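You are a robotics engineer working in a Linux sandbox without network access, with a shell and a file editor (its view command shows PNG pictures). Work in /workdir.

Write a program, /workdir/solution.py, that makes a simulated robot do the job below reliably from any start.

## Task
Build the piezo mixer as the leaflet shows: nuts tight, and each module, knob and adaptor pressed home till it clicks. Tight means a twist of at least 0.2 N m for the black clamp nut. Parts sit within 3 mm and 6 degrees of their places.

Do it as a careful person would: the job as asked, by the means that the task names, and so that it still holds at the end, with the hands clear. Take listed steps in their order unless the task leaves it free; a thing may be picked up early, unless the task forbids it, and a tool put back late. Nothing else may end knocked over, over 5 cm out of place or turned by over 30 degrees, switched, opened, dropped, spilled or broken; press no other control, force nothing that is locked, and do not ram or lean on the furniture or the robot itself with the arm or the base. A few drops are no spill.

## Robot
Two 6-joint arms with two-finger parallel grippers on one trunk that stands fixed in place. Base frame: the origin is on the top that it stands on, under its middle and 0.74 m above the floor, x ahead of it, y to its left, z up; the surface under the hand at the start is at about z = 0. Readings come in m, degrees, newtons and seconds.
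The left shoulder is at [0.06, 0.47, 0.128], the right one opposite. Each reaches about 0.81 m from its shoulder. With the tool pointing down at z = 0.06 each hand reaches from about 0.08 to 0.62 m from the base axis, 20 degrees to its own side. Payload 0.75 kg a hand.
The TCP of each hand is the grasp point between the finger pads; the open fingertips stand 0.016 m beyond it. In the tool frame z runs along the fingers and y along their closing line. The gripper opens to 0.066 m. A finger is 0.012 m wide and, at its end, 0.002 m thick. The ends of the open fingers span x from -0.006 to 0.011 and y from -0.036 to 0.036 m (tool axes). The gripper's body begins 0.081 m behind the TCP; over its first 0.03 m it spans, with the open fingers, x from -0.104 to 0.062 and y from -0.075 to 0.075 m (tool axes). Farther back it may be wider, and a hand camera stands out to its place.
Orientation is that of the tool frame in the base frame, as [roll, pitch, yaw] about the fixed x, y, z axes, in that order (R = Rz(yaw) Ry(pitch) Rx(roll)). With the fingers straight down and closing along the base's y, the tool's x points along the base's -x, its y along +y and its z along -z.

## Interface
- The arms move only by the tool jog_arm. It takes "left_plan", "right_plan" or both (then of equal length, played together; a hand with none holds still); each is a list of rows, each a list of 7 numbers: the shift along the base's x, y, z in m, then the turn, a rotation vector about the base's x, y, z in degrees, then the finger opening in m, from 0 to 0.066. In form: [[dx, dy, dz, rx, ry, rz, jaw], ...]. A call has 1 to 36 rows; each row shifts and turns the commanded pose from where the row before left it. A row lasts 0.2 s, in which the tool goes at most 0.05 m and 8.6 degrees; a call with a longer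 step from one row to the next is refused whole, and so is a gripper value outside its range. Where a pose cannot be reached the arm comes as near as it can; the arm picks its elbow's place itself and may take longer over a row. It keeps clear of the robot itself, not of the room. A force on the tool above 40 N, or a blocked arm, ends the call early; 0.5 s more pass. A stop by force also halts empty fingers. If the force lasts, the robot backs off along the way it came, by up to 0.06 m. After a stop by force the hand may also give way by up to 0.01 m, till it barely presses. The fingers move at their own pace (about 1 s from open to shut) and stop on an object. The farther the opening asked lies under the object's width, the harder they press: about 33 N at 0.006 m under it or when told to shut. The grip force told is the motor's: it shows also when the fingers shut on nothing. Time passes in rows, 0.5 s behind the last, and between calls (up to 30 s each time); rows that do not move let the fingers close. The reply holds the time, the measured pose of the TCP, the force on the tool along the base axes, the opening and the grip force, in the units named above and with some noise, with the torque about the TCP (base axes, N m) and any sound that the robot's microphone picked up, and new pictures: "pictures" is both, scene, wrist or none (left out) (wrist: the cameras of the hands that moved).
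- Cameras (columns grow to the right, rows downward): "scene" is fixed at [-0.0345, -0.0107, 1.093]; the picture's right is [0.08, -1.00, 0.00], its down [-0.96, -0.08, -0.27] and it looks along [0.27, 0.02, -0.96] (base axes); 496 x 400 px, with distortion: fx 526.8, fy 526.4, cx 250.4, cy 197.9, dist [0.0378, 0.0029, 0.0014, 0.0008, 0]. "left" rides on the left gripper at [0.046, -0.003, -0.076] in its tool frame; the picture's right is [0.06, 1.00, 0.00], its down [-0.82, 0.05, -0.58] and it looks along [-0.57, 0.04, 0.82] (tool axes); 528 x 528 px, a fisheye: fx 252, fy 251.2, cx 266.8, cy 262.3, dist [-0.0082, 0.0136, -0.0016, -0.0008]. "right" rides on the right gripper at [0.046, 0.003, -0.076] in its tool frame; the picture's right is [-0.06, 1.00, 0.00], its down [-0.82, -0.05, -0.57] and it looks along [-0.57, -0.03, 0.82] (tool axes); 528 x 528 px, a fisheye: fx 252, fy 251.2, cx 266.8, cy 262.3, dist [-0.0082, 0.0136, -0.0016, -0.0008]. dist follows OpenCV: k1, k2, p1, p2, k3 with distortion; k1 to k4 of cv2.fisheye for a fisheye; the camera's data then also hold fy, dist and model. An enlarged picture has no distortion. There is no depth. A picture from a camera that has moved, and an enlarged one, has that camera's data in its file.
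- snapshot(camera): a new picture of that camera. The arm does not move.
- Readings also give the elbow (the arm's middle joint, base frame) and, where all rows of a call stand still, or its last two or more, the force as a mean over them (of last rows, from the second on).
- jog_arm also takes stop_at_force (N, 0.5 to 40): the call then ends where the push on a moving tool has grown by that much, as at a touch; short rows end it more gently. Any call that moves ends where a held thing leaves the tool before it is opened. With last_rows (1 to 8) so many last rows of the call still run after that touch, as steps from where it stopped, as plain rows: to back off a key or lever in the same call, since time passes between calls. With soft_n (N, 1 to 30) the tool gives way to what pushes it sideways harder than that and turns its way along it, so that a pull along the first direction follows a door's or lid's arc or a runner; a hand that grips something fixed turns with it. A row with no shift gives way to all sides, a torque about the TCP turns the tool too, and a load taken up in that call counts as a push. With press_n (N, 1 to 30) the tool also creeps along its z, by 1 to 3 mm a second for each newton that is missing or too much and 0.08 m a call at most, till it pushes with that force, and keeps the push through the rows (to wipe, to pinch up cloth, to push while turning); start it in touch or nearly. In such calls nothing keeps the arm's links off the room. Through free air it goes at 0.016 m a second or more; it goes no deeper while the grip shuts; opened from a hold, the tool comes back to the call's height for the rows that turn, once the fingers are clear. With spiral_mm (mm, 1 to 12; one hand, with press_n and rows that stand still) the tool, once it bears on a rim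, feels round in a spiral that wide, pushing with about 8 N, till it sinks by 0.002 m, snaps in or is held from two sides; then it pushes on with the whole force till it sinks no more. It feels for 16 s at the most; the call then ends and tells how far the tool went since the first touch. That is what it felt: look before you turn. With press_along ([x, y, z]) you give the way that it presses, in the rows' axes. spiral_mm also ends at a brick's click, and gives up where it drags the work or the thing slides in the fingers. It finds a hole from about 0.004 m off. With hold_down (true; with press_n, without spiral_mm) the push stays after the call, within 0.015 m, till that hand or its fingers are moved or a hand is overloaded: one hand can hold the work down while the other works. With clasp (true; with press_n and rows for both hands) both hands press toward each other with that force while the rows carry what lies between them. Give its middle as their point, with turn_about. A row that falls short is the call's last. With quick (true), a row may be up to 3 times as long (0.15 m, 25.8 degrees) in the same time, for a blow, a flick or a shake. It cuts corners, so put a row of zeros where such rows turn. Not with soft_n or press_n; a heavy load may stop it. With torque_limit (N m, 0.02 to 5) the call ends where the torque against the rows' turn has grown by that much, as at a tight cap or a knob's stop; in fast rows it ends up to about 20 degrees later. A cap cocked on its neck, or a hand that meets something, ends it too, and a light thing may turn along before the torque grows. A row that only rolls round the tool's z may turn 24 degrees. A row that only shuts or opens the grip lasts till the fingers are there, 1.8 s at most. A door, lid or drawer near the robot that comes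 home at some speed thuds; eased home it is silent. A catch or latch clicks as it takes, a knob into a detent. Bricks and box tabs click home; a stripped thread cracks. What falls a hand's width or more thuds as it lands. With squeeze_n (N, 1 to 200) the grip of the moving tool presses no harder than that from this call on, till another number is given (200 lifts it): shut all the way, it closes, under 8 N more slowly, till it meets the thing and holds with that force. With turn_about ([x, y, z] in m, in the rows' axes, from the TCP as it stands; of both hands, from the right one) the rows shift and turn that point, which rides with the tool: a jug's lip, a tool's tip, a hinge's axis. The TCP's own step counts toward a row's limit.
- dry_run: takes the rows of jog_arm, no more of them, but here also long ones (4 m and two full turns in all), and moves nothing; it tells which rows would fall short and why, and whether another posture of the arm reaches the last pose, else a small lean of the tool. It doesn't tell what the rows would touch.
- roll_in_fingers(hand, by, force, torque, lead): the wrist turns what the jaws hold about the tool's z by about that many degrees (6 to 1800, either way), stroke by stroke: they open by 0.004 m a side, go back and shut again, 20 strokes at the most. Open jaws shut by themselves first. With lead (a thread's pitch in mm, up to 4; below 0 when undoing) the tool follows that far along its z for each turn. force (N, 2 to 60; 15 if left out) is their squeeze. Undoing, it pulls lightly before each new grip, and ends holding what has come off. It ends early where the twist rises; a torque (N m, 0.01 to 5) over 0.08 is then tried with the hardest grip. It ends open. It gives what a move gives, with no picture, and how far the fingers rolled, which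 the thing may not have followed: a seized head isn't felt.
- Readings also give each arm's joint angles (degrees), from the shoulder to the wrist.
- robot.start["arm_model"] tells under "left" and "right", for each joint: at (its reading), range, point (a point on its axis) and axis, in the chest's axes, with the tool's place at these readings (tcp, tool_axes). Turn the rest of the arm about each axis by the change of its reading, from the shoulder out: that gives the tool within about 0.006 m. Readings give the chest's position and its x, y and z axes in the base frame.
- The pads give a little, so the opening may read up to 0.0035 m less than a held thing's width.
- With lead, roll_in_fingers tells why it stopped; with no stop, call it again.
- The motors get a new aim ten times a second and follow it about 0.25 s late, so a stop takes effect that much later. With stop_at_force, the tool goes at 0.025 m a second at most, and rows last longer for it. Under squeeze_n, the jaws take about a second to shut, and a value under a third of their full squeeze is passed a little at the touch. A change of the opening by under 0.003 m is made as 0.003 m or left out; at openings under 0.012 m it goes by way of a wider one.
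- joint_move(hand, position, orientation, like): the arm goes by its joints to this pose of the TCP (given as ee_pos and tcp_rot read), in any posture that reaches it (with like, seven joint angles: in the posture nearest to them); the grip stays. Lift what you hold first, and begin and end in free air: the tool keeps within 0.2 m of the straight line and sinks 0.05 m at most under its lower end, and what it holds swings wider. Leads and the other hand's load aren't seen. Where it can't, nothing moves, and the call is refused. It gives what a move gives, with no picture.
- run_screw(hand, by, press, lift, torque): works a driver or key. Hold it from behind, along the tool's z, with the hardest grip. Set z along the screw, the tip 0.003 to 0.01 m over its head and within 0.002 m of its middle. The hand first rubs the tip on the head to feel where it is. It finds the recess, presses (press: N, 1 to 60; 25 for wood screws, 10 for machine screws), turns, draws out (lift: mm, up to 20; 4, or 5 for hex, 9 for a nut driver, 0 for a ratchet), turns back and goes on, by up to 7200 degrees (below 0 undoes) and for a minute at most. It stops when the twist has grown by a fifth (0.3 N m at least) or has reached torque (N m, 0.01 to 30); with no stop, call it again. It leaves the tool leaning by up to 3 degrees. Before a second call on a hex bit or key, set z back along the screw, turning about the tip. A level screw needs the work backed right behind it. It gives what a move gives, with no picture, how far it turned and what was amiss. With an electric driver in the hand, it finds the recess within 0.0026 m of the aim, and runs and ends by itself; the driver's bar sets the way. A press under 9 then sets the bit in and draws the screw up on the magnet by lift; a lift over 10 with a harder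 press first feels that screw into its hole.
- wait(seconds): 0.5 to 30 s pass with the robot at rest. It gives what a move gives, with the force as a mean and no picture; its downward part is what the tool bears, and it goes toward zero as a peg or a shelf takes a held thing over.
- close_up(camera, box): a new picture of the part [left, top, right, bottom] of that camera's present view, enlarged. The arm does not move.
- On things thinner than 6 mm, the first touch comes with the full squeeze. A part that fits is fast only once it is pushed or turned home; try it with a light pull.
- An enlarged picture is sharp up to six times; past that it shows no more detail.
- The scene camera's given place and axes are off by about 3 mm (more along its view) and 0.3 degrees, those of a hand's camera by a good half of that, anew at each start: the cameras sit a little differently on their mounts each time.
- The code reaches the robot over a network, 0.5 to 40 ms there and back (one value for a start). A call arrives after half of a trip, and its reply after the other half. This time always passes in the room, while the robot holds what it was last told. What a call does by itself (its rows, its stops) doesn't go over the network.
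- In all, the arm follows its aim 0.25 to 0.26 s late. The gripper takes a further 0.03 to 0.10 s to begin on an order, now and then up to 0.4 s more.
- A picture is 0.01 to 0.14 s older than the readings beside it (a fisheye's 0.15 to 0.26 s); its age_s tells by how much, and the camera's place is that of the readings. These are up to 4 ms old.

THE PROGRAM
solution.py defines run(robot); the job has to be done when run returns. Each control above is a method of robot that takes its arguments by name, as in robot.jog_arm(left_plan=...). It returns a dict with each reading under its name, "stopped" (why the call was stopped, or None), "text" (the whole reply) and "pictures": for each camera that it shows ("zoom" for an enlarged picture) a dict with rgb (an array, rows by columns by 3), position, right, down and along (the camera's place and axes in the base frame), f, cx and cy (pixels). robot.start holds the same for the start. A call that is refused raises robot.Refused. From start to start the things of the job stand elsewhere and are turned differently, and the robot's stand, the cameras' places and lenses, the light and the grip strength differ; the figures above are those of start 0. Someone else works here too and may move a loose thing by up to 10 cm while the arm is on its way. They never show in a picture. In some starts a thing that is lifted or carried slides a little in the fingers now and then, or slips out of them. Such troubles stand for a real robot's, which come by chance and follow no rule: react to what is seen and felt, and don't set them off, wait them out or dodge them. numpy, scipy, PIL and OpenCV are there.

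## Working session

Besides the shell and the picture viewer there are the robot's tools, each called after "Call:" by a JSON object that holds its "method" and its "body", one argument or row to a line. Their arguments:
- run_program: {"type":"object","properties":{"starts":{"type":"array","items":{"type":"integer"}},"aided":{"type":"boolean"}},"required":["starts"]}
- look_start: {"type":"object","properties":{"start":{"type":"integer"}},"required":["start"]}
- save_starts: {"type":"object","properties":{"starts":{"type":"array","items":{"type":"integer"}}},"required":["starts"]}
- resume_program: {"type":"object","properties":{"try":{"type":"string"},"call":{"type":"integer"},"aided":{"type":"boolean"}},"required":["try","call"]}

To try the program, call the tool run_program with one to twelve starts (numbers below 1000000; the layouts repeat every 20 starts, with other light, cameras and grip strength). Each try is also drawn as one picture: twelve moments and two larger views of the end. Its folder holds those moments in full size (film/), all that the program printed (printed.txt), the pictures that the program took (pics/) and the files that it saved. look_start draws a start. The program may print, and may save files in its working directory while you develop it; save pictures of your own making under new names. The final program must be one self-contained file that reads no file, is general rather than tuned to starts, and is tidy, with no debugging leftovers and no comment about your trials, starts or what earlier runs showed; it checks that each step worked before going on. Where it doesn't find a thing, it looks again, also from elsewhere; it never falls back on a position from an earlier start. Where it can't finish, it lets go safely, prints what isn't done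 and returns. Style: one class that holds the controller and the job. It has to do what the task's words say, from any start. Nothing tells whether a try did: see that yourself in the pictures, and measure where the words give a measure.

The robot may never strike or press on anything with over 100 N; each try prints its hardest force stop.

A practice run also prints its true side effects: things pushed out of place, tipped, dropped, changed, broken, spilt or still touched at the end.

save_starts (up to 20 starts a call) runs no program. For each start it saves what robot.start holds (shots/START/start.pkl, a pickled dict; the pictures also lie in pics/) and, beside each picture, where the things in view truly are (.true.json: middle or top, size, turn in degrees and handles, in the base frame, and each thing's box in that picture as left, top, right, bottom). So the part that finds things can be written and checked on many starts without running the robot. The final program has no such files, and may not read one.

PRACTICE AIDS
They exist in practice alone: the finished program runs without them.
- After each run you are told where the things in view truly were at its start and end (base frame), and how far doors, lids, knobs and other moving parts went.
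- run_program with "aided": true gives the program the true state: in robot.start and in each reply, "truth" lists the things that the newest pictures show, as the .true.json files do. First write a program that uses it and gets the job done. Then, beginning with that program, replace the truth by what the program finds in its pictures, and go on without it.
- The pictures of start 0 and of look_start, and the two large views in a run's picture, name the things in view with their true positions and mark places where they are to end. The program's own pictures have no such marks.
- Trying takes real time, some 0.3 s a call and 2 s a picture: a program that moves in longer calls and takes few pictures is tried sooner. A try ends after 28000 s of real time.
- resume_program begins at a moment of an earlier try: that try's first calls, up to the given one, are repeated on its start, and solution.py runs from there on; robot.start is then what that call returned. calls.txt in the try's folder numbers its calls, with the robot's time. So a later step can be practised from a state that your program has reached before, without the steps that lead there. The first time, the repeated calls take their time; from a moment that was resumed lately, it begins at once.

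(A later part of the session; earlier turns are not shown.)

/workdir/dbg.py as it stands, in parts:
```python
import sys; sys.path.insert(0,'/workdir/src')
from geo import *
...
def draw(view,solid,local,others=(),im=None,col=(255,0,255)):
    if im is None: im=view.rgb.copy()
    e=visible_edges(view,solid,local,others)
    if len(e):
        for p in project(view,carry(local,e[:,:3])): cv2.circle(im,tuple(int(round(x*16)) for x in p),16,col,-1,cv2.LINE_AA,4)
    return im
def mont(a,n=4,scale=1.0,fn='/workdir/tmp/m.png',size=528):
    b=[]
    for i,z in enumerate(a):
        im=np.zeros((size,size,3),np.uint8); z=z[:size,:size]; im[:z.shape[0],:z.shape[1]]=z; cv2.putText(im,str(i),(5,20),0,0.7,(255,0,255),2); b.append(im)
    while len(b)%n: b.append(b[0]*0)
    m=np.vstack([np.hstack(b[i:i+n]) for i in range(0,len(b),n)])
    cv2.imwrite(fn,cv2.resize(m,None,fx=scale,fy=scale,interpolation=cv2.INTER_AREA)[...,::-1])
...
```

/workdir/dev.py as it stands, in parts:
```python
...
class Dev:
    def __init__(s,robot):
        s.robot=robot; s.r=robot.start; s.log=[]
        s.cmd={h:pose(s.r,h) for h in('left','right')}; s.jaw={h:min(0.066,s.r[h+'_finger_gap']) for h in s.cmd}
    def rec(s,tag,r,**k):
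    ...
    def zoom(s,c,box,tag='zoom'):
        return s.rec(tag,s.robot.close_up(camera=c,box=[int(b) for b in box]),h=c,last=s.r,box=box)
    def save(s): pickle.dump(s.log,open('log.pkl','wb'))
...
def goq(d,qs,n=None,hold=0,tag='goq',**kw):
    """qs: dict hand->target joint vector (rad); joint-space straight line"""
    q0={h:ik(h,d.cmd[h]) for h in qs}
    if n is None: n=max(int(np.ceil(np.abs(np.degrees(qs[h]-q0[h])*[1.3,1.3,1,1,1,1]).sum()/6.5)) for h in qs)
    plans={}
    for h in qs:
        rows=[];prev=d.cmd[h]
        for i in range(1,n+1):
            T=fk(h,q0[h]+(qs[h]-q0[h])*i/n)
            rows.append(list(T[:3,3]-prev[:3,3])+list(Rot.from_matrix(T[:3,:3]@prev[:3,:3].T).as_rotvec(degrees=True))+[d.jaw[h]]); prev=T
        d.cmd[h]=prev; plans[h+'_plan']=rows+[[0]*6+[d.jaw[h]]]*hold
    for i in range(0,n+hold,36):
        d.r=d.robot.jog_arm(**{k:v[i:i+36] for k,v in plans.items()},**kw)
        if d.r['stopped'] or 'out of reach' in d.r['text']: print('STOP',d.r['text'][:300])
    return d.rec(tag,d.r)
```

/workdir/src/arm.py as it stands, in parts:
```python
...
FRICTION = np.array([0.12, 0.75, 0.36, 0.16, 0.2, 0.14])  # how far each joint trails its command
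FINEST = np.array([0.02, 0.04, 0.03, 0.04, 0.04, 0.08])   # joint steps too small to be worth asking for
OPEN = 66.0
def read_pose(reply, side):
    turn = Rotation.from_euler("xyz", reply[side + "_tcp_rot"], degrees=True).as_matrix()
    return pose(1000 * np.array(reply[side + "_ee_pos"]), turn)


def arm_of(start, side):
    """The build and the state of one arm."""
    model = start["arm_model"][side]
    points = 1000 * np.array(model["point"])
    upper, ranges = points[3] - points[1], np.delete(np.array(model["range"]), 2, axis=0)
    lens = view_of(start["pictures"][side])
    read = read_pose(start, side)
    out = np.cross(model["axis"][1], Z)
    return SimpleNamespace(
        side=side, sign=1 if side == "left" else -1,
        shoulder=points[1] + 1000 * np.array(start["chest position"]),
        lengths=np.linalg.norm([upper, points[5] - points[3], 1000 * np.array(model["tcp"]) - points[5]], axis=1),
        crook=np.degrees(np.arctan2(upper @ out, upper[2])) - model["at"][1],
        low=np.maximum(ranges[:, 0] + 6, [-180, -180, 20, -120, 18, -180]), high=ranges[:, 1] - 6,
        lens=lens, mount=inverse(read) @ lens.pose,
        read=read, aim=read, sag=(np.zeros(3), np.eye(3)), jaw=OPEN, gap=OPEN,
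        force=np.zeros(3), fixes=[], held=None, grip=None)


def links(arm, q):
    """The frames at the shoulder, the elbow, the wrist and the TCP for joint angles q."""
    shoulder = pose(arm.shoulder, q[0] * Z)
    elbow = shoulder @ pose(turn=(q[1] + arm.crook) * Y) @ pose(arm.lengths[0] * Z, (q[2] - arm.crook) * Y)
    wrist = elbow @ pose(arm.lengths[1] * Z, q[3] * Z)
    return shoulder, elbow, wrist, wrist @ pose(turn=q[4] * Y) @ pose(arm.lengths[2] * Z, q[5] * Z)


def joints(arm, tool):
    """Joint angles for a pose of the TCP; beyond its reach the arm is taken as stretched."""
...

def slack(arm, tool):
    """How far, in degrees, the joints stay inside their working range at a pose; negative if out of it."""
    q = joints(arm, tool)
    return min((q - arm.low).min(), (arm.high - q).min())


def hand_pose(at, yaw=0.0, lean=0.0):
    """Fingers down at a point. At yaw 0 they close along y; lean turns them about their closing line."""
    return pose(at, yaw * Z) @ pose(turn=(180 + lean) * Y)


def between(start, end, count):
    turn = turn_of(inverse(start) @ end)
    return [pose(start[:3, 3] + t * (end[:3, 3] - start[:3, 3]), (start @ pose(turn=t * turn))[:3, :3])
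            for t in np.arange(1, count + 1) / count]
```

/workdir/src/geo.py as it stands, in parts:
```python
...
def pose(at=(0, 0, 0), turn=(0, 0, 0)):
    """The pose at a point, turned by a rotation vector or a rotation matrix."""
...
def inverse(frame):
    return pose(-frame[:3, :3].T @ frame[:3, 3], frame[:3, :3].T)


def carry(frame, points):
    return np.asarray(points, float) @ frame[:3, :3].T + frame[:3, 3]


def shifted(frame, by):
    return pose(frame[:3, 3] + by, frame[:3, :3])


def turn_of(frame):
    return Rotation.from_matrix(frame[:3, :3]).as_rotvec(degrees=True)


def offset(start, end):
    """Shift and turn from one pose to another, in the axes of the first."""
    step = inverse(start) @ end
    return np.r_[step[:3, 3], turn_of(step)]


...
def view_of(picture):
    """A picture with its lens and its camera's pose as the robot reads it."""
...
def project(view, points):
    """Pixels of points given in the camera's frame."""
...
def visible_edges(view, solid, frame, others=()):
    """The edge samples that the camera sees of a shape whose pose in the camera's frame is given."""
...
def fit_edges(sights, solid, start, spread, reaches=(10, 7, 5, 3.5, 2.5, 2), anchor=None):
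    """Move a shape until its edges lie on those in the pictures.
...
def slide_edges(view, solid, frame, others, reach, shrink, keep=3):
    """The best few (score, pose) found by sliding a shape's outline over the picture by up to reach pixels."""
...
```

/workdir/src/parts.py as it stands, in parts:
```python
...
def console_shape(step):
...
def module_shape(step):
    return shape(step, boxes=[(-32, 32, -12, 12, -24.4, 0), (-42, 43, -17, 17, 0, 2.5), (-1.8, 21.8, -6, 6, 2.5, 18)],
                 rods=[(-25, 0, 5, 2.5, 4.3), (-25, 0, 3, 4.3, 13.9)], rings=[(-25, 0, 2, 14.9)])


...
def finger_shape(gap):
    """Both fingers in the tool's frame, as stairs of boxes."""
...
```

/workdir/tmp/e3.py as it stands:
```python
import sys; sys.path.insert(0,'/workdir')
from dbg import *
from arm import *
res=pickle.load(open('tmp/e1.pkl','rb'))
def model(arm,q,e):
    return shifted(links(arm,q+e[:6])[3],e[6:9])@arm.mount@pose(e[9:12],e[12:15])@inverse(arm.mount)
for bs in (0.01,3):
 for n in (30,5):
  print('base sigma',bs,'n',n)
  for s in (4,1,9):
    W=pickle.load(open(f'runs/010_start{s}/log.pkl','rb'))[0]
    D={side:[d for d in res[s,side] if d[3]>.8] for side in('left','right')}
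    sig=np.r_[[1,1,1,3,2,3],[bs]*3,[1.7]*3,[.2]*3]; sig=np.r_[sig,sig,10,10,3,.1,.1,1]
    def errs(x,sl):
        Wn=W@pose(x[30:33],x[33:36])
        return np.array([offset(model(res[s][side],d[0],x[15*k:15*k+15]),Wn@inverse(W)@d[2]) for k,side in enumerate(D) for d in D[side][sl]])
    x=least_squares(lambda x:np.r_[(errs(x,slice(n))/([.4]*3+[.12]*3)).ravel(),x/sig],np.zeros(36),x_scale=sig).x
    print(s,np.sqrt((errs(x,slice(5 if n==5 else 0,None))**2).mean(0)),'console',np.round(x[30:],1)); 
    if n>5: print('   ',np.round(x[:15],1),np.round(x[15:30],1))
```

```bash
cd /workdir
python - <<'E'
import re
s=open('src/arm.py').read()
s=s.replace("""        read=read, aim=read, sag=(np.zeros(3), np.eye(3)), jaw=OPEN, gap=OPEN,
        force=np.zeros(3), fixes=[], held=None, grip=None)""","""        error=np.zeros(12), fixes=[], read=read, pose=read, aim=read, sag=(np.zeros(3), np.eye(3)),
        jaw=OPEN, gap=OPEN, force=np.zeros(3), held=None, grip=None)""")
s=s.replace("""def slack(arm, tool):""","""def true_pose(arm, read, error):
    return links(arm, joints(arm, read) + error[:6])[3]


def true_camera(arm, read, camera, error):
    \"\"\"Where a hand's camera truly is, given the joints' offsets and the error of its mount.\"\"\"
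    return true_pose(arm, read, error) @ pose(error[6:9], error[9:]) @ inverse(read) @ camera


def slack(arm, tool):""")
open('src/arm.py','w').write(s)
E
cat > src/ctl.py <<'E'
from arm import *
from parts import *
#--
class Control:
    def __init__(self, robot):
        self.robot = robot
        self.arms = {side: arm_of(robot.start, side) for side in ("left", "right")}
        self.scene = view_of(robot.start["pictures"]["scene"])
        self.console = None

    # ------------------------------------------------------------ moving

    def call(self, control, **arguments):
        reply = getattr(self.robot, control)(**arguments)
        for side, arm in self.arms.items():
            if side + "_ee_pos" in reply:
                arm.read = read_pose(reply, side)
                arm.pose = true_pose(arm, arm.read, arm.error)
                arm.gap = 1000 * reply[side + "_finger_gap"]
                arm.force = np.array(reply[side + "_force"])
        return reply

    def command_for(self, arm, q):
        """The command under which the soft arm rests at given true joint angles."""
        read = links(arm, q - arm.error[:6])[3]
        return pose(read[:3, 3] + arm.sag[0], read[:3, :3] @ arm.sag[1])

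    def send(self, arm, aims, **options):
        """Run the commanded pose through a list of poses, one row each."""
        for first in range(0, len(aims), 36):
            rows = []
            for aim in aims[first:first + 36]:
                turn = turn_of(aim @ inverse(arm.aim))
                rows.append([*((aim[:3, 3] - arm.aim[:3, 3]) / 1000).tolist(), *turn.tolist(), arm.jaw / 1000])
                arm.aim = aim
            reply = self.call("jog_arm", **{arm.side + "_plan": rows}, **options)
            if reply["stopped"] or "out of reach" in reply["text"] or "press_n" in options:
                arm.aim = self.command_for(arm, joints(arm, arm.pose))
                break
        return reply

    def follow(self, arm, path, hold=1, learn=True, **options):
        """Lead the joints along a path, making up for their friction."""
        path = np.vstack([joints(arm, arm.pose), path])
        steps = np.diff(path, axis=0)
        leads = FRICTION * np.clip(steps * len(steps) / FINEST, -1, 1) ** 3
        wanted = [path[0] + leads[0], *(path[1:] + leads), *[path[-1] + leads[-1]] * hold, path[-1]]
        reply = self.send(arm, [self.command_for(arm, q) for q in wanted], **options)
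        if learn:
            arm.sag = arm.aim[:3, 3] - arm.read[:3, 3], arm.read[:3, :3].T @ arm.aim[:3, :3]
        return reply

    def glide(self, arm, goal, pace=12.0, **options):
        """Move straight to a pose."""
        way = offset(arm.pose, goal)
        count = int(max(np.linalg.norm(way[:3]) / pace, np.linalg.norm(way[3:]) / 5)) + 1
        return self.follow(arm, [joints(arm, p) for p in between(arm.pose, goal, count)], **options)

    def settle(self, arm, goal, within=(0.7, 0.7, 1.5), tries=5):
        for _ in range(tries):
            miss = offset(goal, arm.pose)
            if np.all(np.abs(miss[:3]) < within) and np.abs(miss[3:]).max() < 0.7:
                return True
            self.glide(arm, goal)
        return False

    def swing(self, arm, goal):
        start, end = joints(arm, arm.pose), joints(arm, goal)
        count = int((np.abs(end - start) * (2, 2, 1.5, 1, 1, 1)).sum() / 6.5) + 1
        return self.follow(arm, np.linspace(start, end, count + 1)[1:])

    def travel(self, arm, goal, height=170):
        if arm.pose[2, 3] < height - 10:
            self.glide(arm, shifted(arm.pose, (height - arm.pose[2, 3]) * Z), 25)
        self.swing(arm, shifted(goal, max(height - goal[2, 3], 0) * Z))
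        self.glide(arm, goal, 20)

    def set_jaw(self, arm, opening, **options):
        arm.jaw = float(np.clip(opening, 0, OPEN))
        return self.send(arm, [arm.aim], **options)

    # ------------------------------------------------------------ pictures

    def picture(self, arm, points, margin=1.15):
        """An enlarged picture around points, from a hand's camera or the scene camera."""
        lens = arm.lens if arm else self.scene
        camera = arm.pose @ arm.mount if arm else lens.pose
        pixels = project(lens, carry(inverse(camera), points))
        low, high = np.clip([pixels.min(axis=0), pixels.max(axis=0)], 0, lens.size)
        half = np.minimum(lens.size / 2 * max(1 / 6, (margin * (high - low) / lens.size).max()), lens.size / 2)
        middle = np.clip((low + high) / 2, half, lens.size - half)
        box = np.round(np.r_[middle - half, middle + half]).astype(int).tolist()
        view = view_of(self.call("close_up", camera=arm.side if arm else "scene", box=box)["pictures"]["zoom"])
        view.given, view.others = view.pose, []
        if arm:
            view.pose = true_camera(arm, arm.read, view.given, arm.error)
            view.others = [(finger_shape(arm.gap), arm.pose)]
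        return view

    def search(self, view, solid, guesses, reach, spread, others=()):
        back = inverse(view.pose)
        others = [*view.others, *others]
        pixels = reach * view.focal[0] / np.linalg.norm((back @ guesses[0])[:3, 3])
        shrink = max(2, int(pixels / 20))
        found = sorted((f for guess in guesses for f in slide_edges(
            view, solid, back @ guess, [(s, back @ f) for s, f in others], pixels, shrink)), key=lambda f: -f[0])
        return max((fit_edges([(view, view.pose, others)], solid, view.pose @ frame, spread, (12, 10, 8, 6, 5, 3.5, 2.5, 2))
                    for _, frame in found[:6]), key=lambda fit: fit.count)

    def calibrate(self, guess):
        arms = list(self.arms.values())
        sigma = np.r_[np.tile([1, 1, 1, 3, 2, 3, 1.7, 1.7, 1.7, 0.2, 0.2, 0.2], 2), 8, 8, 1, 0.1, 0.1, 1]

        def residuals(x):
            console = guess @ pose(x[24:27], x[27:])
            misses = [offset(true_camera(arm, read, read, x[12 * i:12 * i + 12]), console @ tool) / np.repeat([0.4, 0.13], 3)
                      for i, arm in enumerate(arms) for read, tool in arm.fixes]
            return np.concatenate([x / sigma, *(miss / (1 + miss @ miss / 40) ** 0.25 for miss in misses)])

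        x = least_squares(residuals, np.r_[arms[0].error, arms[1].error, offset(guess, self.console)], x_scale=sigma, max_nfev=8).x
        self.console = guess @ pose(x[24:27], x[27:])
        for i, arm in enumerate(arms):
            arm.error = x[12 * i:12 * i + 12]
            arm.pose = true_pose(arm, arm.read, arm.error)
E
cat > harness.py <<'E'
import sys; sys.path.insert(0,'/workdir/src')
import pickle, re, numpy as np, cv2
from geo import *
np.set_printoptions(precision=2,suppress=True,linewidth=200)
class Tap:
    def __init__(s,robot,n=0): s._r=robot; s.n=n; s.start=robot.start; s.Refused=robot.Refused; s.loud=False; s.last=None
    def __getattr__(s,name):
        f=getattr(s._r,name)
        def g(**k):
            r=f(**k); s.n+=1; s.last=r
            if s.loud and name!='close_up' or r.get('stopped') or 'ound' in r['text'] or 'out of reach' in r['text']: print(f'[{s.n}]',name,{a:b for a,b in k.items() if 'plan' not in a},brief(r))
            return r
        return g
def brief(r):
    return ' | '.join(l for l in r['text'].split('\n') if not re.match(r'(left|right)_|chest|t:|pictures|truth',l))[:700]
def save(c,name):
    r=c.robot; c.robot=None; pickle.dump((r.n,c),open(f'ck_{name}.pkl','wb')); c.robot=r; print('checkpoint',name,r.n)
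def load(robot,path,cls):
    n,c=pickle.load(open('/workdir/runs/'+path,'rb')); c.__class__=cls; c.robot=Tap(robot,n); return c
def truth(robot,name):
    t=robot.start['truth']; t=t if isinstance(t,list) else t['things']
    return [x for x in t if name in x['name']]
count=[0]
def show(view,items,tag=''):
    im=view.rgb.copy(); back=inverse(view.pose)
    for k,(solid,frame,others) in enumerate(items):
        e=visible_edges(view,solid,back@frame,[(s,back@f) for s,f in others])
        if len(e):
            for p in project(view,carry(back@frame,e[:,:3])): cv2.circle(im,tuple(int(round(x*16)) for x in p),14,[(255,0,255),(255,128,0),(0,255,255)][k%3],-1,cv2.LINE_AA,4)
    cv2.putText(im,tag,(30,20),0,0.6,(255,0,255),2)
    cv2.imwrite(f'v{count[0]:03d}_{tag.split()[0] if tag else ""}.jpg',im[...,::-1]); count[0]+=1
E
cat > m.py <<'E'
import sys,glob; sys.path.insert(0,'/workdir')
from dbg import *
d=sorted(glob.glob('/workdir/runs/'+sys.argv[1]+'*'))[-1]
f=[x for a in (sys.argv[2] if len(sys.argv)>2 else 'v*').split(',') for x in sorted(glob.glob(d+'/'+a+'.jpg')+glob.glob(d+'/'+a+'.png'))]
sl=eval('np.s_['+sys.argv[3]+']') if len(sys.argv)>3 else slice(None)
f=f[sl][:20]; n=min(len(f),4 if len(f)<=12 else 5)
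mont([cv2.imread(x)[...,::-1] for x in f],n=n,scale=float(sys.argv[4]) if len(sys.argv)>4 else min(1,3/n))
print([x.split('/')[-1] for x in f])
E
cat > solution.py <<'E'
import sys; sys.path.insert(0,'/workdir')
from harness import *
from ctl import *
def aim_at(arm,P,yaw,lean,d):
    T=hand_pose((0,0,0),yaw,lean); cam=T@arm.mount
    return shifted(T,P-d*(cam[:3,2]-0.25*cam[:3,1])-cam[:3,3])
def run(robot):
    c=Control(Tap(robot)); L,R=c.arms.values()
    W=pose(1000*np.array(truth(robot,'bar')[0]['centre'])+(-124,0,23.5)); C=console_shape(3); c.console=W
    for arm in c.arms.values(): c.swing(arm,hand_pose((200,380*arm.sign,220),-40*arm.sign))
    for arm in c.arms.values():
        for yaw,lean,y,d in((-30,0,60,190),(-100,-20,40,170),(20,25,60,190),(90,0,40,170),(170,20,60,170),(-20,-20,0,170)):
            T=aim_at(arm,carry(W,(-10,y*arm.sign,0)),yaw*arm.sign,lean,d)
            if slack(arm,T)<2: print('skip',yaw,lean); continue
            c.travel(arm,T,150)
            v=c.picture(arm,carry(c.console,[(x,y*arm.sign,0) for x in(-70,60) for y in (-40,120)]),1.0)
            f=c.search(v,C,[c.console@pose(turn=r*Z) for r in(-6,-3,0,3,6)],30,[20]*3+[8]*3)
            print(arm.side,round(f.share,2),offset(c.console,f.pose))
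            if f.share>.75:
                arm.fixes.append((arm.read,inverse(f.pose)@v.pose@inverse(v.given)@arm.read)); c.calibrate(W)
        c.travel(arm,hand_pose((200,380*arm.sign,220),-40*arm.sign))
    print(L.error,R.error,offset(W,c.console))
    save(c,'cal')
    t=truth(robot,'blue module')[0]; M=module_shape(1.5)
    P=pose(1000*np.array(t['centre'])+(0,0,3.5),(t['yaw']+90)*Z)
    G=hand_pose((10,0,20.5))
    c.set_jaw(R,34); c.travel(R,shifted(P@G,45*Z))
    v=c.picture(R,carry(P,M.edges[:,:3]),1.3); f=c.search(v,M,[P],10,[10]*3+[4]*3); show(v,[(M,f.pose,v.others)],'module')
    print('module',f.share,offset(P,f.pose)); P=f.pose
    c.glide(R,shifted(P@G,15*Z)); c.glide(R,P@G,5); print(c.settle(R,P@G),offset(P@G,R.pose))
    c.robot.loud=True
    r=c.set_jaw(R,0); print(R.gap,r['right_grip_force'],R.force); print(r['text'])
    grip=inverse(R.pose)@P
    c.glide(R,shifted(R.pose,70*Z),8); print(R.gap,R.force)
    v=c.picture(R,carry(R.pose@grip,M.edges[:,:3]),1.1); f=c.search(v,M,[R.pose@grip],5,[5]*3+[4]*3); show(v,[(M,f.pose,v.others)],'held')
    print('held',f.share,offset(R.pose@grip,f.pose)); grip=inverse(R.pose)@f.pose; R.grip=grip
    seat=c.console@pose((20,-36,0))
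    c.travel(R,shifted(seat,45*Z)@inverse(grip),140)
    for i in range(4):
        c.settle(R,shifted(seat,32*Z)@inverse(grip))
        v=c.picture(R,carry(seat,[(x,y,0) for x in(-75,40) for y in(-55,55)]),1.0)
        f=fit_edges([(v,v.pose,v.others)],M,R.pose@grip,[2]*3+[2]*3); oth=v.others+[(M,f.pose)]
        g=fit_edges([(v,v.pose,oth)],C,c.console,[2]*3+[1]*3); show(v,[(M,f.pose,v.others),(C,g.pose,oth)],'over')
        print(f.share,g.share,offset(R.pose@grip,f.pose),offset(c.console,g.pose)); grip=R.grip=inverse(R.pose)@f.pose; seat=g.pose@pose((20,-36,0)); print('rel',offset(seat,f.pose))
        if i==1: break
    c.seat=seat; save(c,'over')
    r=c.send(R,[R.aim]*3,press_n=12,spiral_mm=3); print(r['text']); print('rel',offset(seat,R.pose@grip))
    v=c.picture(R,carry(seat,[(x,y,0) for x in(-75,40) for y in(-55,55)]),1.0)
    f=fit_edges([(v,v.pose,v.others)],M,R.pose@grip,[2]*3+[2]*3); show(v,[(M,f.pose,v.others)],'in'); print(f.share,offset(seat,f.pose))
    r=c.send(R,[R.aim]*10,press_n=28); print('rel',offset(seat,R.pose@grip),R.force)
    v=c.picture(R,carry(seat,[(x,y,0) for x in(-75,40) for y in(-55,55)]),1.0)
    f=fit_edges([(v,v.pose,v.others)],M,R.pose@grip,[2]*3+[2]*3); show(v,[(M,f.pose,v.others)],'in'); print(f.share,offset(seat,f.pose))
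    c.set_jaw(R,24); print('after open',offset(seat,R.pose@grip)); c.glide(R,shifted(R.pose,50*Z),8)
    v=c.picture(R,carry(seat,[(x,y,0) for x in(-75,40) for y in(-55,55)]),1.0)
    f=fit_edges([(v,v.pose,v.others)],M,seat,[2]*3+[2]*3); show(v,[(M,f.pose,v.others)],'in'); print(f.share,offset(seat,f.pose))
E
```

```text
(no output)
```

Call:
{"method": "run_program", "body": {
  "starts": [4],
  "aided": true
}}

```text
start 4: the program ran to its end; ended at 255 s after 83 calls; force stops 0; side effects: mx case is still touched; picture: runs/011_start4/film.png
truly, at the start (base frame, m): locking bar middle [0.448, -0.04, 0.021], turned -90.0 degrees; red module middle [0.427, 0.324, 0.016], turned 80.0 degrees; yellow module middle [0.37, -0.205, 0.032], turned -94.0 degrees; green module middle [0.37, 0.195, 0.032], turned -88.0 degrees; blue module middle [0.371, -0.27, 0.032], turned -90.0 degrees; white module middle [0.37, 0.13, 0.032], turned -86.0 degrees; red gain knob middle [0.255, 0.356, 0.009], turned 178.0 degrees; yellow gain knob middle [0.31, 0.324, 0.009], turned -54.0 degrees; green gain knob middle [0.192, -0.232, 0.018], turned -42.0 degrees; blue gain knob middle [0.221, 0.262, 0.018], turned 10.0 degrees; white master knob middle [0.335, -0.313, 0.018], turned 120.0 degrees; gold jack adaptor middle [0.199, 0.026, 0.041], turned -88.0 degrees; gold jack adaptor middle [0.199, -0.018, 0.041], turned -89.0 degrees; gold jack adaptor middle [0.199, -0.062, 0.041], turned -91.0 degrees; gold jack adaptor middle [0.199, -0.106, 0.041], turned -91.0 degrees; black clamp nut middle [0.427, -0.344, 0.016], turned 58.0 degrees
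truly, at the end (base frame, m): locking bar middle [0.448, -0.04, 0.021], turned -90.0 degrees; red module middle [0.427, 0.324, 0.016], turned 80.0 degrees; yellow module middle [0.371, -0.201, 0.032], turned -88.0 degrees; green module middle [0.371, 0.195, 0.032], turned -88.0 degrees; blue module middle [0.382, -0.249, 0.025], turned -64.0 degrees; white module middle [0.371, 0.13, 0.032], turned -86.0 degrees; red gain knob middle [0.255, 0.356, 0.009], turned 178.0 degrees; yellow gain knob middle [0.31, 0.324, 0.009], turned -54.0 degrees; green gain knob middle [0.192, -0.232, 0.018], turned -42.0 degrees; blue gain knob middle [0.221, 0.262, 0.018], turned 10.0 degrees; white master knob middle [0.335, -0.313, 0.018], turned 120.0 degrees; gold jack adaptor middle [0.199, 0.026, 0.041], turned -88.0 degrees; gold jack adaptor middle [0.199, -0.018, 0.041], turned -89.0 degrees; gold jack adaptor middle [0.199, -0.062, 0.041], turned -91.0 degrees; gold jack adaptor middle [0.199, -0.106, 0.041], turned -91.0 degrees; black clamp nut middle [0.427, -0.344, 0.016], turned 59.0 degrees
t joints allow a turn about the tool's z of: [140.0, -200.0]
[71] jog_arm {} right joints allow a turn about the tool's z of: [130.0, -210.0] | stopped in row 9 (right hand): the held thing left the tool; the commanded pose is now the measured one
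[72] jog_arm {} right joints allow a turn about the tool's z of: [120.0, -220.0]
[73] jog_arm {} right joints allow a turn about the tool's z of: [120.0, -220.0]
0.13883226569252718 0.7870221585245655 [ 0.05 -0.25  0.55  0.22 -0.13 -0.24] [-0.69 -0.36 -0.31 -0.14 -0.   -0.03]
rel [ 0.88  0.86 31.39  0.35 -0.12 -0.02]
[75] jog_arm {} right joints allow a turn about the tool's z of: [120.0, -220.0]
0.36269991819550235 0.812716881541902 [-0.05 -1.81  0.03 -0.3  -0.73 -0.05] [-0.74 -0.34  0.1  -0.04  0.07  0.05]
rel [-0.14 -1.55 31.09 -0.45 -1.02 -0.14]
checkpoint over 76
[77] jog_arm {'press_n': 12, 'spiral_mm': 3} right joints allow a turn about the tool's z of: [120.0, -220.0] | the right tool went since the first touch: [-0.0032, 0.0005, 0.0001]
t: 243.8
left_ee_pos: [0.2076, 0.3902, 0.2183]
left_tcp_rot: [175.5, -0.8, 141.6]
left_force: [-0.4, 0.2, -0.2]
left_mean force: [0.01, 0.04, 0.04]
left_torque: [0.0, 0.02, 0.04]
left_finger_gap: 0.0661
left_grip_force: 0.1
left_joint angles: [33.8, -36.6, 0.0, 124.1, -4.6, 93.0, -4.9]
left_elbow: [-0.0491, 0.5429, 0.404]
right_ee_pos: [0.3519, -0.0768, 0.0386]
right_tcp_rot: [174.4, -0.7, 179.6]
right_force: [6.8, 4.6, 8.2]
right_mean force: [0.75, -0.24, 8.28]
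right_torque: [0.01, -0.08, 0.03]
right_finger_gap: 0.0
right_grip_force: 22.0
right_joint angles: [51.8, 29.9, 0.0, 83.8, 4.5, 62.3, 50.2]
right_elbow: [0.1841, -0.3119, 0.3581]
right joints allow a turn about the tool's z of: [120.0, -220.0]
the right tool went since the first touch: [-0.0032, 0.0005, 0.0001]
chest position: [-0.0, 0.0001, 0.128]
chest axes: [[1.0, 0.0, 0.0001], [0.0, 1.0, 0.0], [-0.0001, 0.0, 1.0]]
rel [ -4.05   4.98 -27.32   0.69  -2.19   2.7 ]
0.2743073359369977 [ -2.5    5.19 -27.05   0.6   -2.42   1.75]
[79] jog_arm {'press_n': 28} right joints allow a turn about the tool's z of: [120.0, -220.0]
rel [ -3.9    6.3  -27.42   1.41  -2.81   1.94] [-2.2 -9.  28.9]
0.314861150291165 [ -1.65   5.48 -27.26   1.24  -2.89   1.58]
[81] jog_arm {} right joints allow a turn about the tool's z of: [120.0, -220.0]
after open [ -3.8    6.35 -27.2    1.52  -2.64   1.23]
[82] jog_arm {} right joints allow a turn about the tool's z of: [120.0, -220.0]
0.49514746850520175 [ 3.15  1.38  0.39 -0.83 -0.37 -0.75]
```

```bash
cd /workdir; python m.py 011
```

```text
['v000_module.jpg', 'v001_held.jpg', 'v002_over.jpg', 'v003_over.jpg', 'v004_in.jpg', 'v005_in.jpg', 'v006_in.jpg']
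```

```bash
cd /workdir; sed -i "s/(r'(left|right)_|chest|t:|pictures|truth'/(r'(left|right)(_| joints allow)|chest|t:|pictures|truth'/; s/'ound' in r\['text'\]/'sound' in r['text']/" harness.py; grep -v '^left_\|^right_\|chest' runs/011_start4/printed.txt | head -40 | cut -c1-220
```

```text
left 0.9 [11.1   1.57 -5.23  2.68 -4.02  1.15]
left 0.88 [0.17 1.21 0.99 0.18 0.26 0.13]
left 0.88 [-0.04 -1.26  1.37  0.07  0.11 -0.17]
left 0.85 [ 0.24 -0.03  0.01 -0.19 -0.07 -0.08]
left 0.9 [-0.24  0.3  -0.39  0.09 -0.03  0.15]
left 0.87 [-0.11  0.07 -0.6   0.14  0.1   0.07]
right 0.88 [ 2.83  2.7   3.75  0.9   2.55 -2.54]
right 0.85 [ 1.4   0.07 -0.85 -0.17 -0.13 -0.24]
right 0.84 [-1.41  0.22  0.57  0.13  0.44 -0.02]
right 0.85 [0.15 1.24 1.02 0.22 0.26 0.02]
right 0.9 [-0.55  0.91  0.9  -0.14  0.08  0.14]
right 0.87 [ 0.33  1.04  0.85 -0.02  0.04  0.11]
[ 1.81 -0.43 -0.07 -4.63  0.37  2.96 -0.02  1.87 -0.14  0.07 -0.15  0.01] [ 0.85  0.09  0.5  -2.59 -0.93 -1.82 -0.22  1.02  0.82 -0.19 -0.34 -0.01] [ 2.85 -1.58  0.46  0.16  0.03  0.22]
checkpoint cal 60
module 0.7764495764122479 [ 0.35 -2.29 -3.65 -0.35 -1.14  1.01]
True [-0.11  0.55  0.18 -0.26 -0.26 -0.32]
[67] jog_arm {} right joints allow a turn about the tool's z of: [140.0, -200.0]
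23.599999999999998 27.9 [ 0.9 -0.4  2.4]
t: 210.3
right joints allow a turn about the tool's z of: [140.0, -200.0]
[68] jog_arm {} right joints allow a turn about the tool's z of: [140.0, -200.0]
23.2 [ 0.3  1.2 -2. ]
held 0.6901791494681883 [-0.09  5.81  2.13 -3.44 -0.09  0.28]
[70] jog_arm {} right joints allow a turn about the tool's z of: [140.0, -200.0]
[71] jog_arm {} right joints allow a turn about the tool's z of: [130.0, -210.0] | stopped in row 9 (right hand): the held thing left the tool; the commanded pose is now the measured one
[72] jog_arm {} right joints allow a turn about the tool's z of: [120.0, -220.0]
[73] jog_arm {} right joints allow a turn about the tool's z of: [120.0, -220.0]
0.13883226569252718 0.7870221585245655 [ 0.05 -0.25  0.55  0.22 -0.13 -0.24] [-0.69 -0.36 -0.31 -0.14 -0.   -0.03]
rel [ 0.88  0.86 31.39  0.35 -0.12 -0.02]
[75] jog_arm {} right joints allow a turn about the tool's z of: [120.0, -220.0]
0.36269991819550235 0.812716881541902 [-0.05 -1.81  0.03 -0.3  -0.73 -0.05] [-0.74 -0.34  0.1  -0.04  0.07  0.05]
rel [-0.14 -1.55 31.09 -0.45 -1.02 -0.14]
checkpoint over 76
[77] jog_arm {'press_n': 12, 'spiral_mm': 3} right joints allow a turn about the tool's z of: [120.0, -220.0] | the right tool went since the first touch: [-0.0032, 0.0005, 0.0001]
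t: 243.8
right joints allow a turn about the tool's z of: [120.0, -220.0]
the right tool went since the first touch: [-0.0032, 0.0005, 0.0001]
rel [ -4.05   4.98 -27.32   0.69  -2.19   2.7 ]
0.2743073359369977 [ -2.5    5.19 -27.05   0.6   -2.42   1.75]
[79] jog_arm {'press_n': 28} right joints allow a turn about the tool's z of: [120.0, -220.0]
```

View /workdir/tmp/m.png

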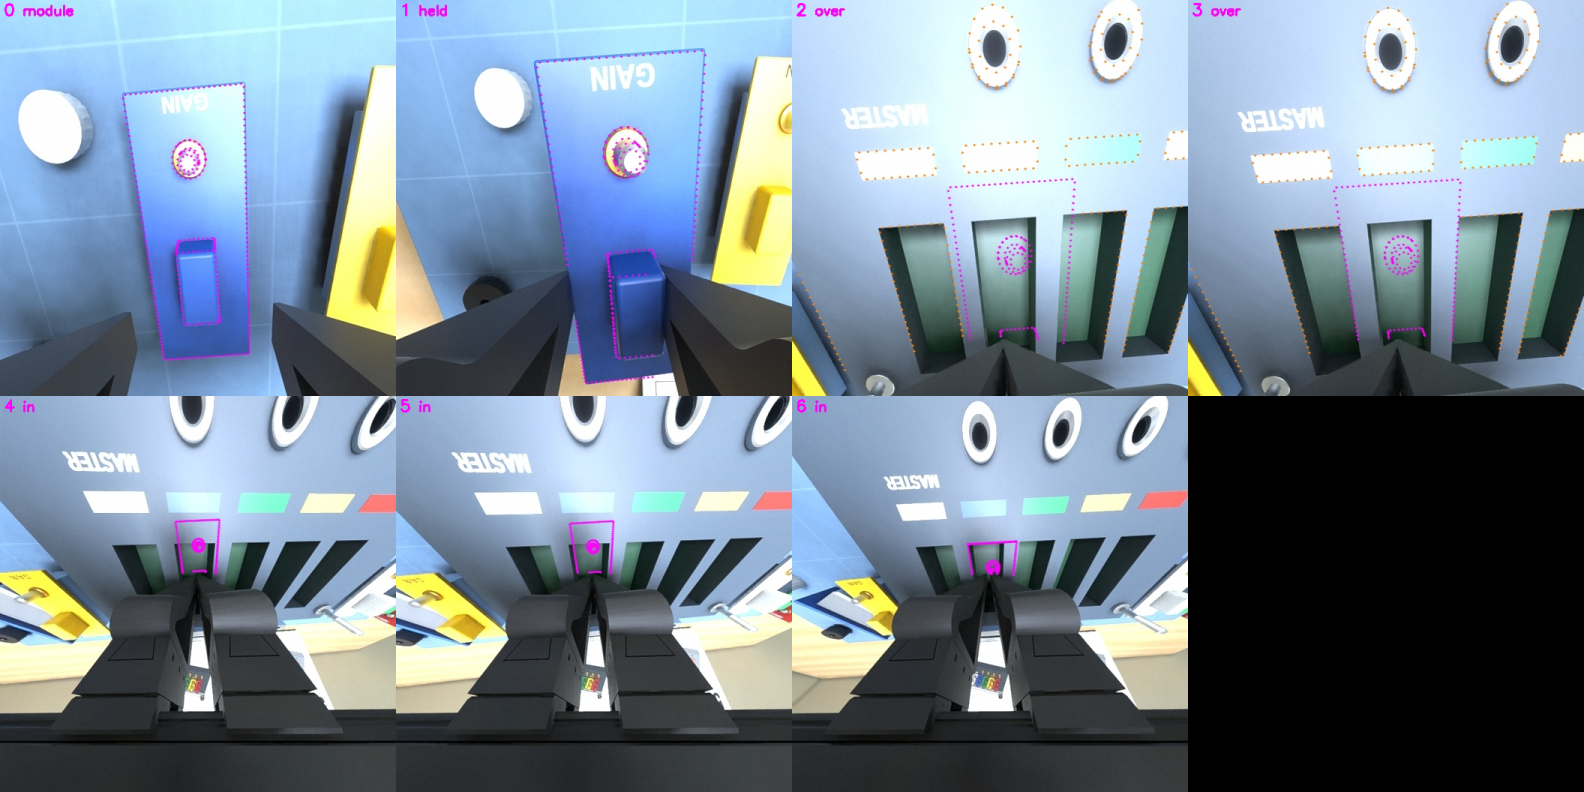

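```bash
cd /workdir; cat > solution.py <<'E'
import sys; sys.path.insert(0,'/workdir')
from harness import *
from ctl import *
def aim_at(arm,P,yaw,lean,d):
    T=hand_pose((0,0,0),yaw,lean); cam=T@arm.mount
    return shifted(T,P-d*(cam[:3,2]-0.25*cam[:3,1])-cam[:3,3])
def run(robot):
    c=load(robot,'011_start4/ck_cal.pkl',Control); L,R=c.arms.values(); log=[]
    for arm in (L,R):
        c.travel(arm,hand_pose((180,280*arm.sign,110),-40*arm.sign))
        for gap in(66,40,20,8):
            c.set_jaw(arm,gap); v=c.picture(arm,carry(arm.pose,[(x,y,z) for x in(-10,10) for y in(-gap/2-10,gap/2+10) for z in(16,-10)])); v.soft=None
            log.append(dict(kind='own',side=arm.side,view=v,gap=arm.gap,read=arm.read,pose=arm.pose))
    c.set_jaw(L,66); c.set_jaw(R,30)
    for yaw in(0,45,90):
        c.travel(R,hand_pose((250,-20,130),yaw))
        for lean,z in((-60,170),):
            T=aim_at(L,(250,-20,140),-90,lean,170); print(slack(L,T),T[:3,3]); c.travel(L,T)
            for rad in(22,55):
                v=c.picture(L,carry(R.pose,rad*np.vstack([np.eye(3),-np.eye(3)])+(0,0,16-rad*.8))); v.soft=None
                log.append(dict(kind='other',view=v,gap=R.gap,pose=R.pose))
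    pickle.dump((log,c.arms),open('log.pkl','wb'))
E
```

```text
(no output)
```

Call:
{"method": "resume_program", "body": {
  "try": "011_start4",
  "call": 60
}}

```text
start 4: the program ran to its end; ended at 266 s after 46 calls; force stops 0; side effects: none; picture: runs/012_start4/film.png
truly, at the start (base frame, m): locking bar middle [0.448, -0.04, 0.021], turned -90.0 degrees; red module middle [0.427, 0.324, 0.016], turned 80.0 degrees; yellow module middle [0.37, -0.205, 0.032], turned -94.0 degrees; green module middle [0.37, 0.195, 0.032], turned -88.0 degrees; blue module middle [0.371, -0.27, 0.032], turned -90.0 degrees; white module middle [0.37, 0.13, 0.032], turned -86.0 degrees; red gain knob middle [0.255, 0.356, 0.009], turned 178.0 degrees; yellow gain knob middle [0.31, 0.324, 0.009], turned -54.0 degrees; green gain knob middle [0.192, -0.232, 0.018], turned -42.0 degrees; blue gain knob middle [0.221, 0.262, 0.018], turned 10.0 degrees; white master knob middle [0.335, -0.313, 0.018], turned 120.0 degrees; gold jack adaptor middle [0.199, 0.026, 0.041], turned -88.0 degrees; gold jack adaptor middle [0.199, -0.018, 0.041], turned -89.0 degrees; gold jack adaptor middle [0.199, -0.062, 0.041], turned -91.0 degrees; gold jack adaptor middle [0.199, -0.106, 0.041], turned -91.0 degrees; black clamp nut middle [0.427, -0.344, 0.016], turned 58.0 degrees
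truly, at the end (base frame, m): locking bar middle [0.448, -0.04, 0.021], turned -90.0 degrees; red module middle [0.427, 0.324, 0.016], turned 80.0 degrees; yellow module middle [0.37, -0.205, 0.032], turned -94.0 degrees; green module middle [0.37, 0.195, 0.032], turned -88.0 degrees; blue module middle [0.371, -0.27, 0.032], turned -90.0 degrees; white module middle [0.37, 0.13, 0.032], turned -86.0 degrees; red gain knob middle [0.255, 0.356, 0.009], turned 178.0 degrees; yellow gain knob middle [0.31, 0.324, 0.009], turned -54.0 degrees; green gain knob middle [0.192, -0.232, 0.018], turned -42.0 degrees; blue gain knob middle [0.221, 0.262, 0.018], turned 10.0 degrees; white master knob middle [0.335, -0.313, 0.018], turned 120.0 degrees; gold jack adaptor middle [0.199, 0.026, 0.041], turned -88.0 degrees; gold jack adaptor middle [0.199, -0.018, 0.041], turned -89.0 degrees; gold jack adaptor middle [0.199, -0.062, 0.041], turned -91.0 degrees; gold jack adaptor middle [0.199, -0.106, 0.041], turned -91.0 degrees; black clamp nut middle [0.427, -0.344, 0.016], turned 58.0 degrees
15.336455890923723 [249.28  64.06 170.03]
15.336455890923723 [249.28  64.06 170.03]
15.336455890923723 [249.28  64.06 170.03]
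```

```bash
cd /workdir; cat > tmp/g1.py <<'E'
import sys; sys.path.insert(0,'/workdir')
from dbg import *
log,arms=pickle.load(open('runs/012_start4/log.pkl','rb')); out=[]
for l in log[4:8]+log[8:]:
    v=l['view']; im=(255*(v.rgb/255.)**0.55).astype(np.uint8); loc=inverse(v.pose)@l['pose']; g=l['gap']/2
    for s in(-1,1):
        for p in [(x,s*g,z) for x in(-6,0,6) for z in(16,0,-20)]:
            u=project(v,carry(loc,[p]))[0]; cv2.circle(im,tuple(int(x) for x in u),2,(255,0,255) if p[2]==16 else (0,200,0),-1)
    out.append(im)
mont([out[i] for i in(0,1,2,3,4,6,8,9)],n=4,scale=.9)
E
python tmp/g1.py
```

```text
(no output)
```

View /workdir/tmp/m.png

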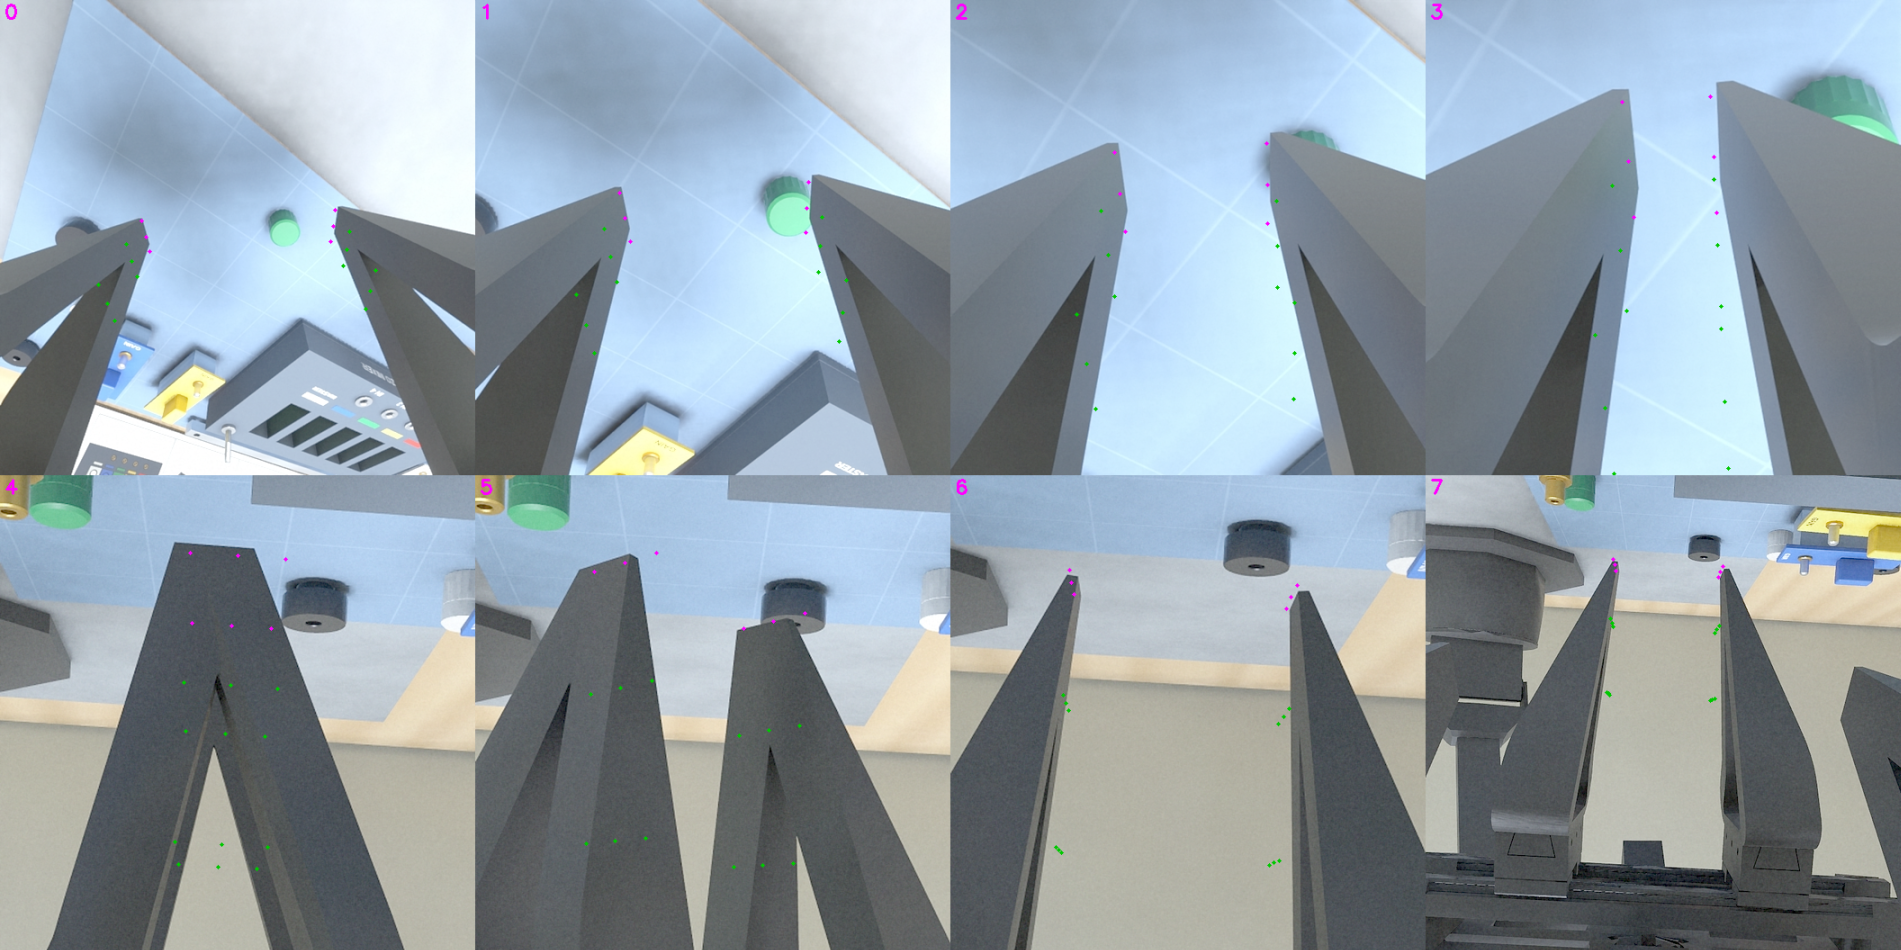

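```bash
cd /workdir; ls runs/011_start4/pics | tail -16 | tr '\n' ' '; sed -n 60,70p runs/011_start4/calls.txt | cut -c1-150; cat runs/011_start4/pics/064_zoom.json | head -c 600
```

```text
076_zoom.json 076_zoom.png 086_zoom.json 086_zoom.png 091_zoom.json 091_zoom.png 097_zoom.json 097_zoom.png 099_zoom.json 099_zoom.png 102_zoom.json 102_zoom.png 104_zoom.json 104_zoom.png 107_zoom.json 107_zoom.png 60 195.7 s jog_arm
61 196.8 s jog_arm
62 203.6 s jog_arm
63 205.5 s jog_arm
64 205.6 s close_up
65 207.4 s jog_arm
66 209.3 s jog_arm
67 210.3 s jog_arm
68 213.2 s jog_arm
69 213.3 s close_up
70 214.7 s jog_arm
{"position": [0.3186, -0.0174, 0.2099], "right": [0.9923, -0.1138, -0.0498], "down": [-0.0656, -0.8205, 0.5679], "along": [-0.1054, -0.5602, -0.8216], "f": 486.6, "cx": 238.4, "cy": 457.9, "age_s": 0.197}
```

```bash
cd /workdir; cat >> dbg.py <<'E'
import json,glob
def loadview(path,arm=None):
    from arm import true_camera,true_pose
    d=json.load(open(path[:-3]+'json')); d['rgb']=cv2.imread(path)[...,::-1].copy(); v=view_of(d); v.given=v.pose
    if arm: 
        read=v.pose@inverse(arm.mount); v.tool=true_pose(arm,read,arm.error); v.pose=true_camera(arm,read,v.given,arm.error)
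    return v
E
cat > tmp/g2.py <<'E'
import sys; sys.path.insert(0,'/workdir')
from dbg import *
from ctl import *
n,c=pickle.load(open('runs/011_start4/ck_cal.pkl','rb')); R=c.arms['right']
fs=sorted(glob.glob('runs/011_start4/pics/*zoom.png')); v=loadview(fs[12],R); print(v.focal,v.centre,v.tool[:3,3])
M=module_shape(1.0); P=pose((371,-270,35.3)); oth=[(finger_shape(34),v.tool)]; out=[]
for dz in(-4,-2,0,2,4):
    G=shifted(P,dz*Z); G=v.pose@slide_edges(v,M,inverse(v.pose)@G,[],40,2)[0][1]
    f=fit_edges([(v,v.pose,oth)],M,G,[3,3,3,1,1,3],(5,3.5,2.5,2,2)); print(dz,round(f.share,3),offset(P,f.pose),1/np.sqrt(np.diag(f.sure)),np.sqrt(np.diag(np.linalg.inv(f.sure))))
    out.append(draw(v,M,inverse(v.pose)@f.pose))
mont([v.rgb,out[0],out[3]],n=3,scale=1.2)
E
python tmp/g2.py
```

```text
[541.1 541.1] [277.5 530.6] [ 380.22 -271.39  100.84]
-4 0.784 [ 0.33 -2.24 -3.38 -0.23 -1.09  0.97] [0.03 0.02 0.11 0.15 0.15 0.06] [0.03 0.03 0.14 0.19 0.18 0.06]
-2 0.812 [-0.15 -2.02 -1.74  0.12  0.17  0.77] [0.03 0.02 0.1  0.15 0.13 0.05] [0.03 0.03 0.13 0.18 0.15 0.06]
0 0.812 [-0.15 -2.02 -1.73  0.12  0.19  0.78] [0.03 0.02 0.1  0.15 0.13 0.05] [0.03 0.03 0.13 0.18 0.15 0.06]
2 0.813 [-0.15 -2.02 -1.71  0.1   0.21  0.79] [0.03 0.02 0.1  0.15 0.13 0.05] [0.03 0.03 0.13 0.18 0.15 0.06]
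4 0.611 [-0.13 -2.16 -0.6   0.09  0.22  0.66] [0.03 0.03 0.22 0.2  0.23 0.06] [0.03 0.04 0.29 0.27 0.34 0.07]
```

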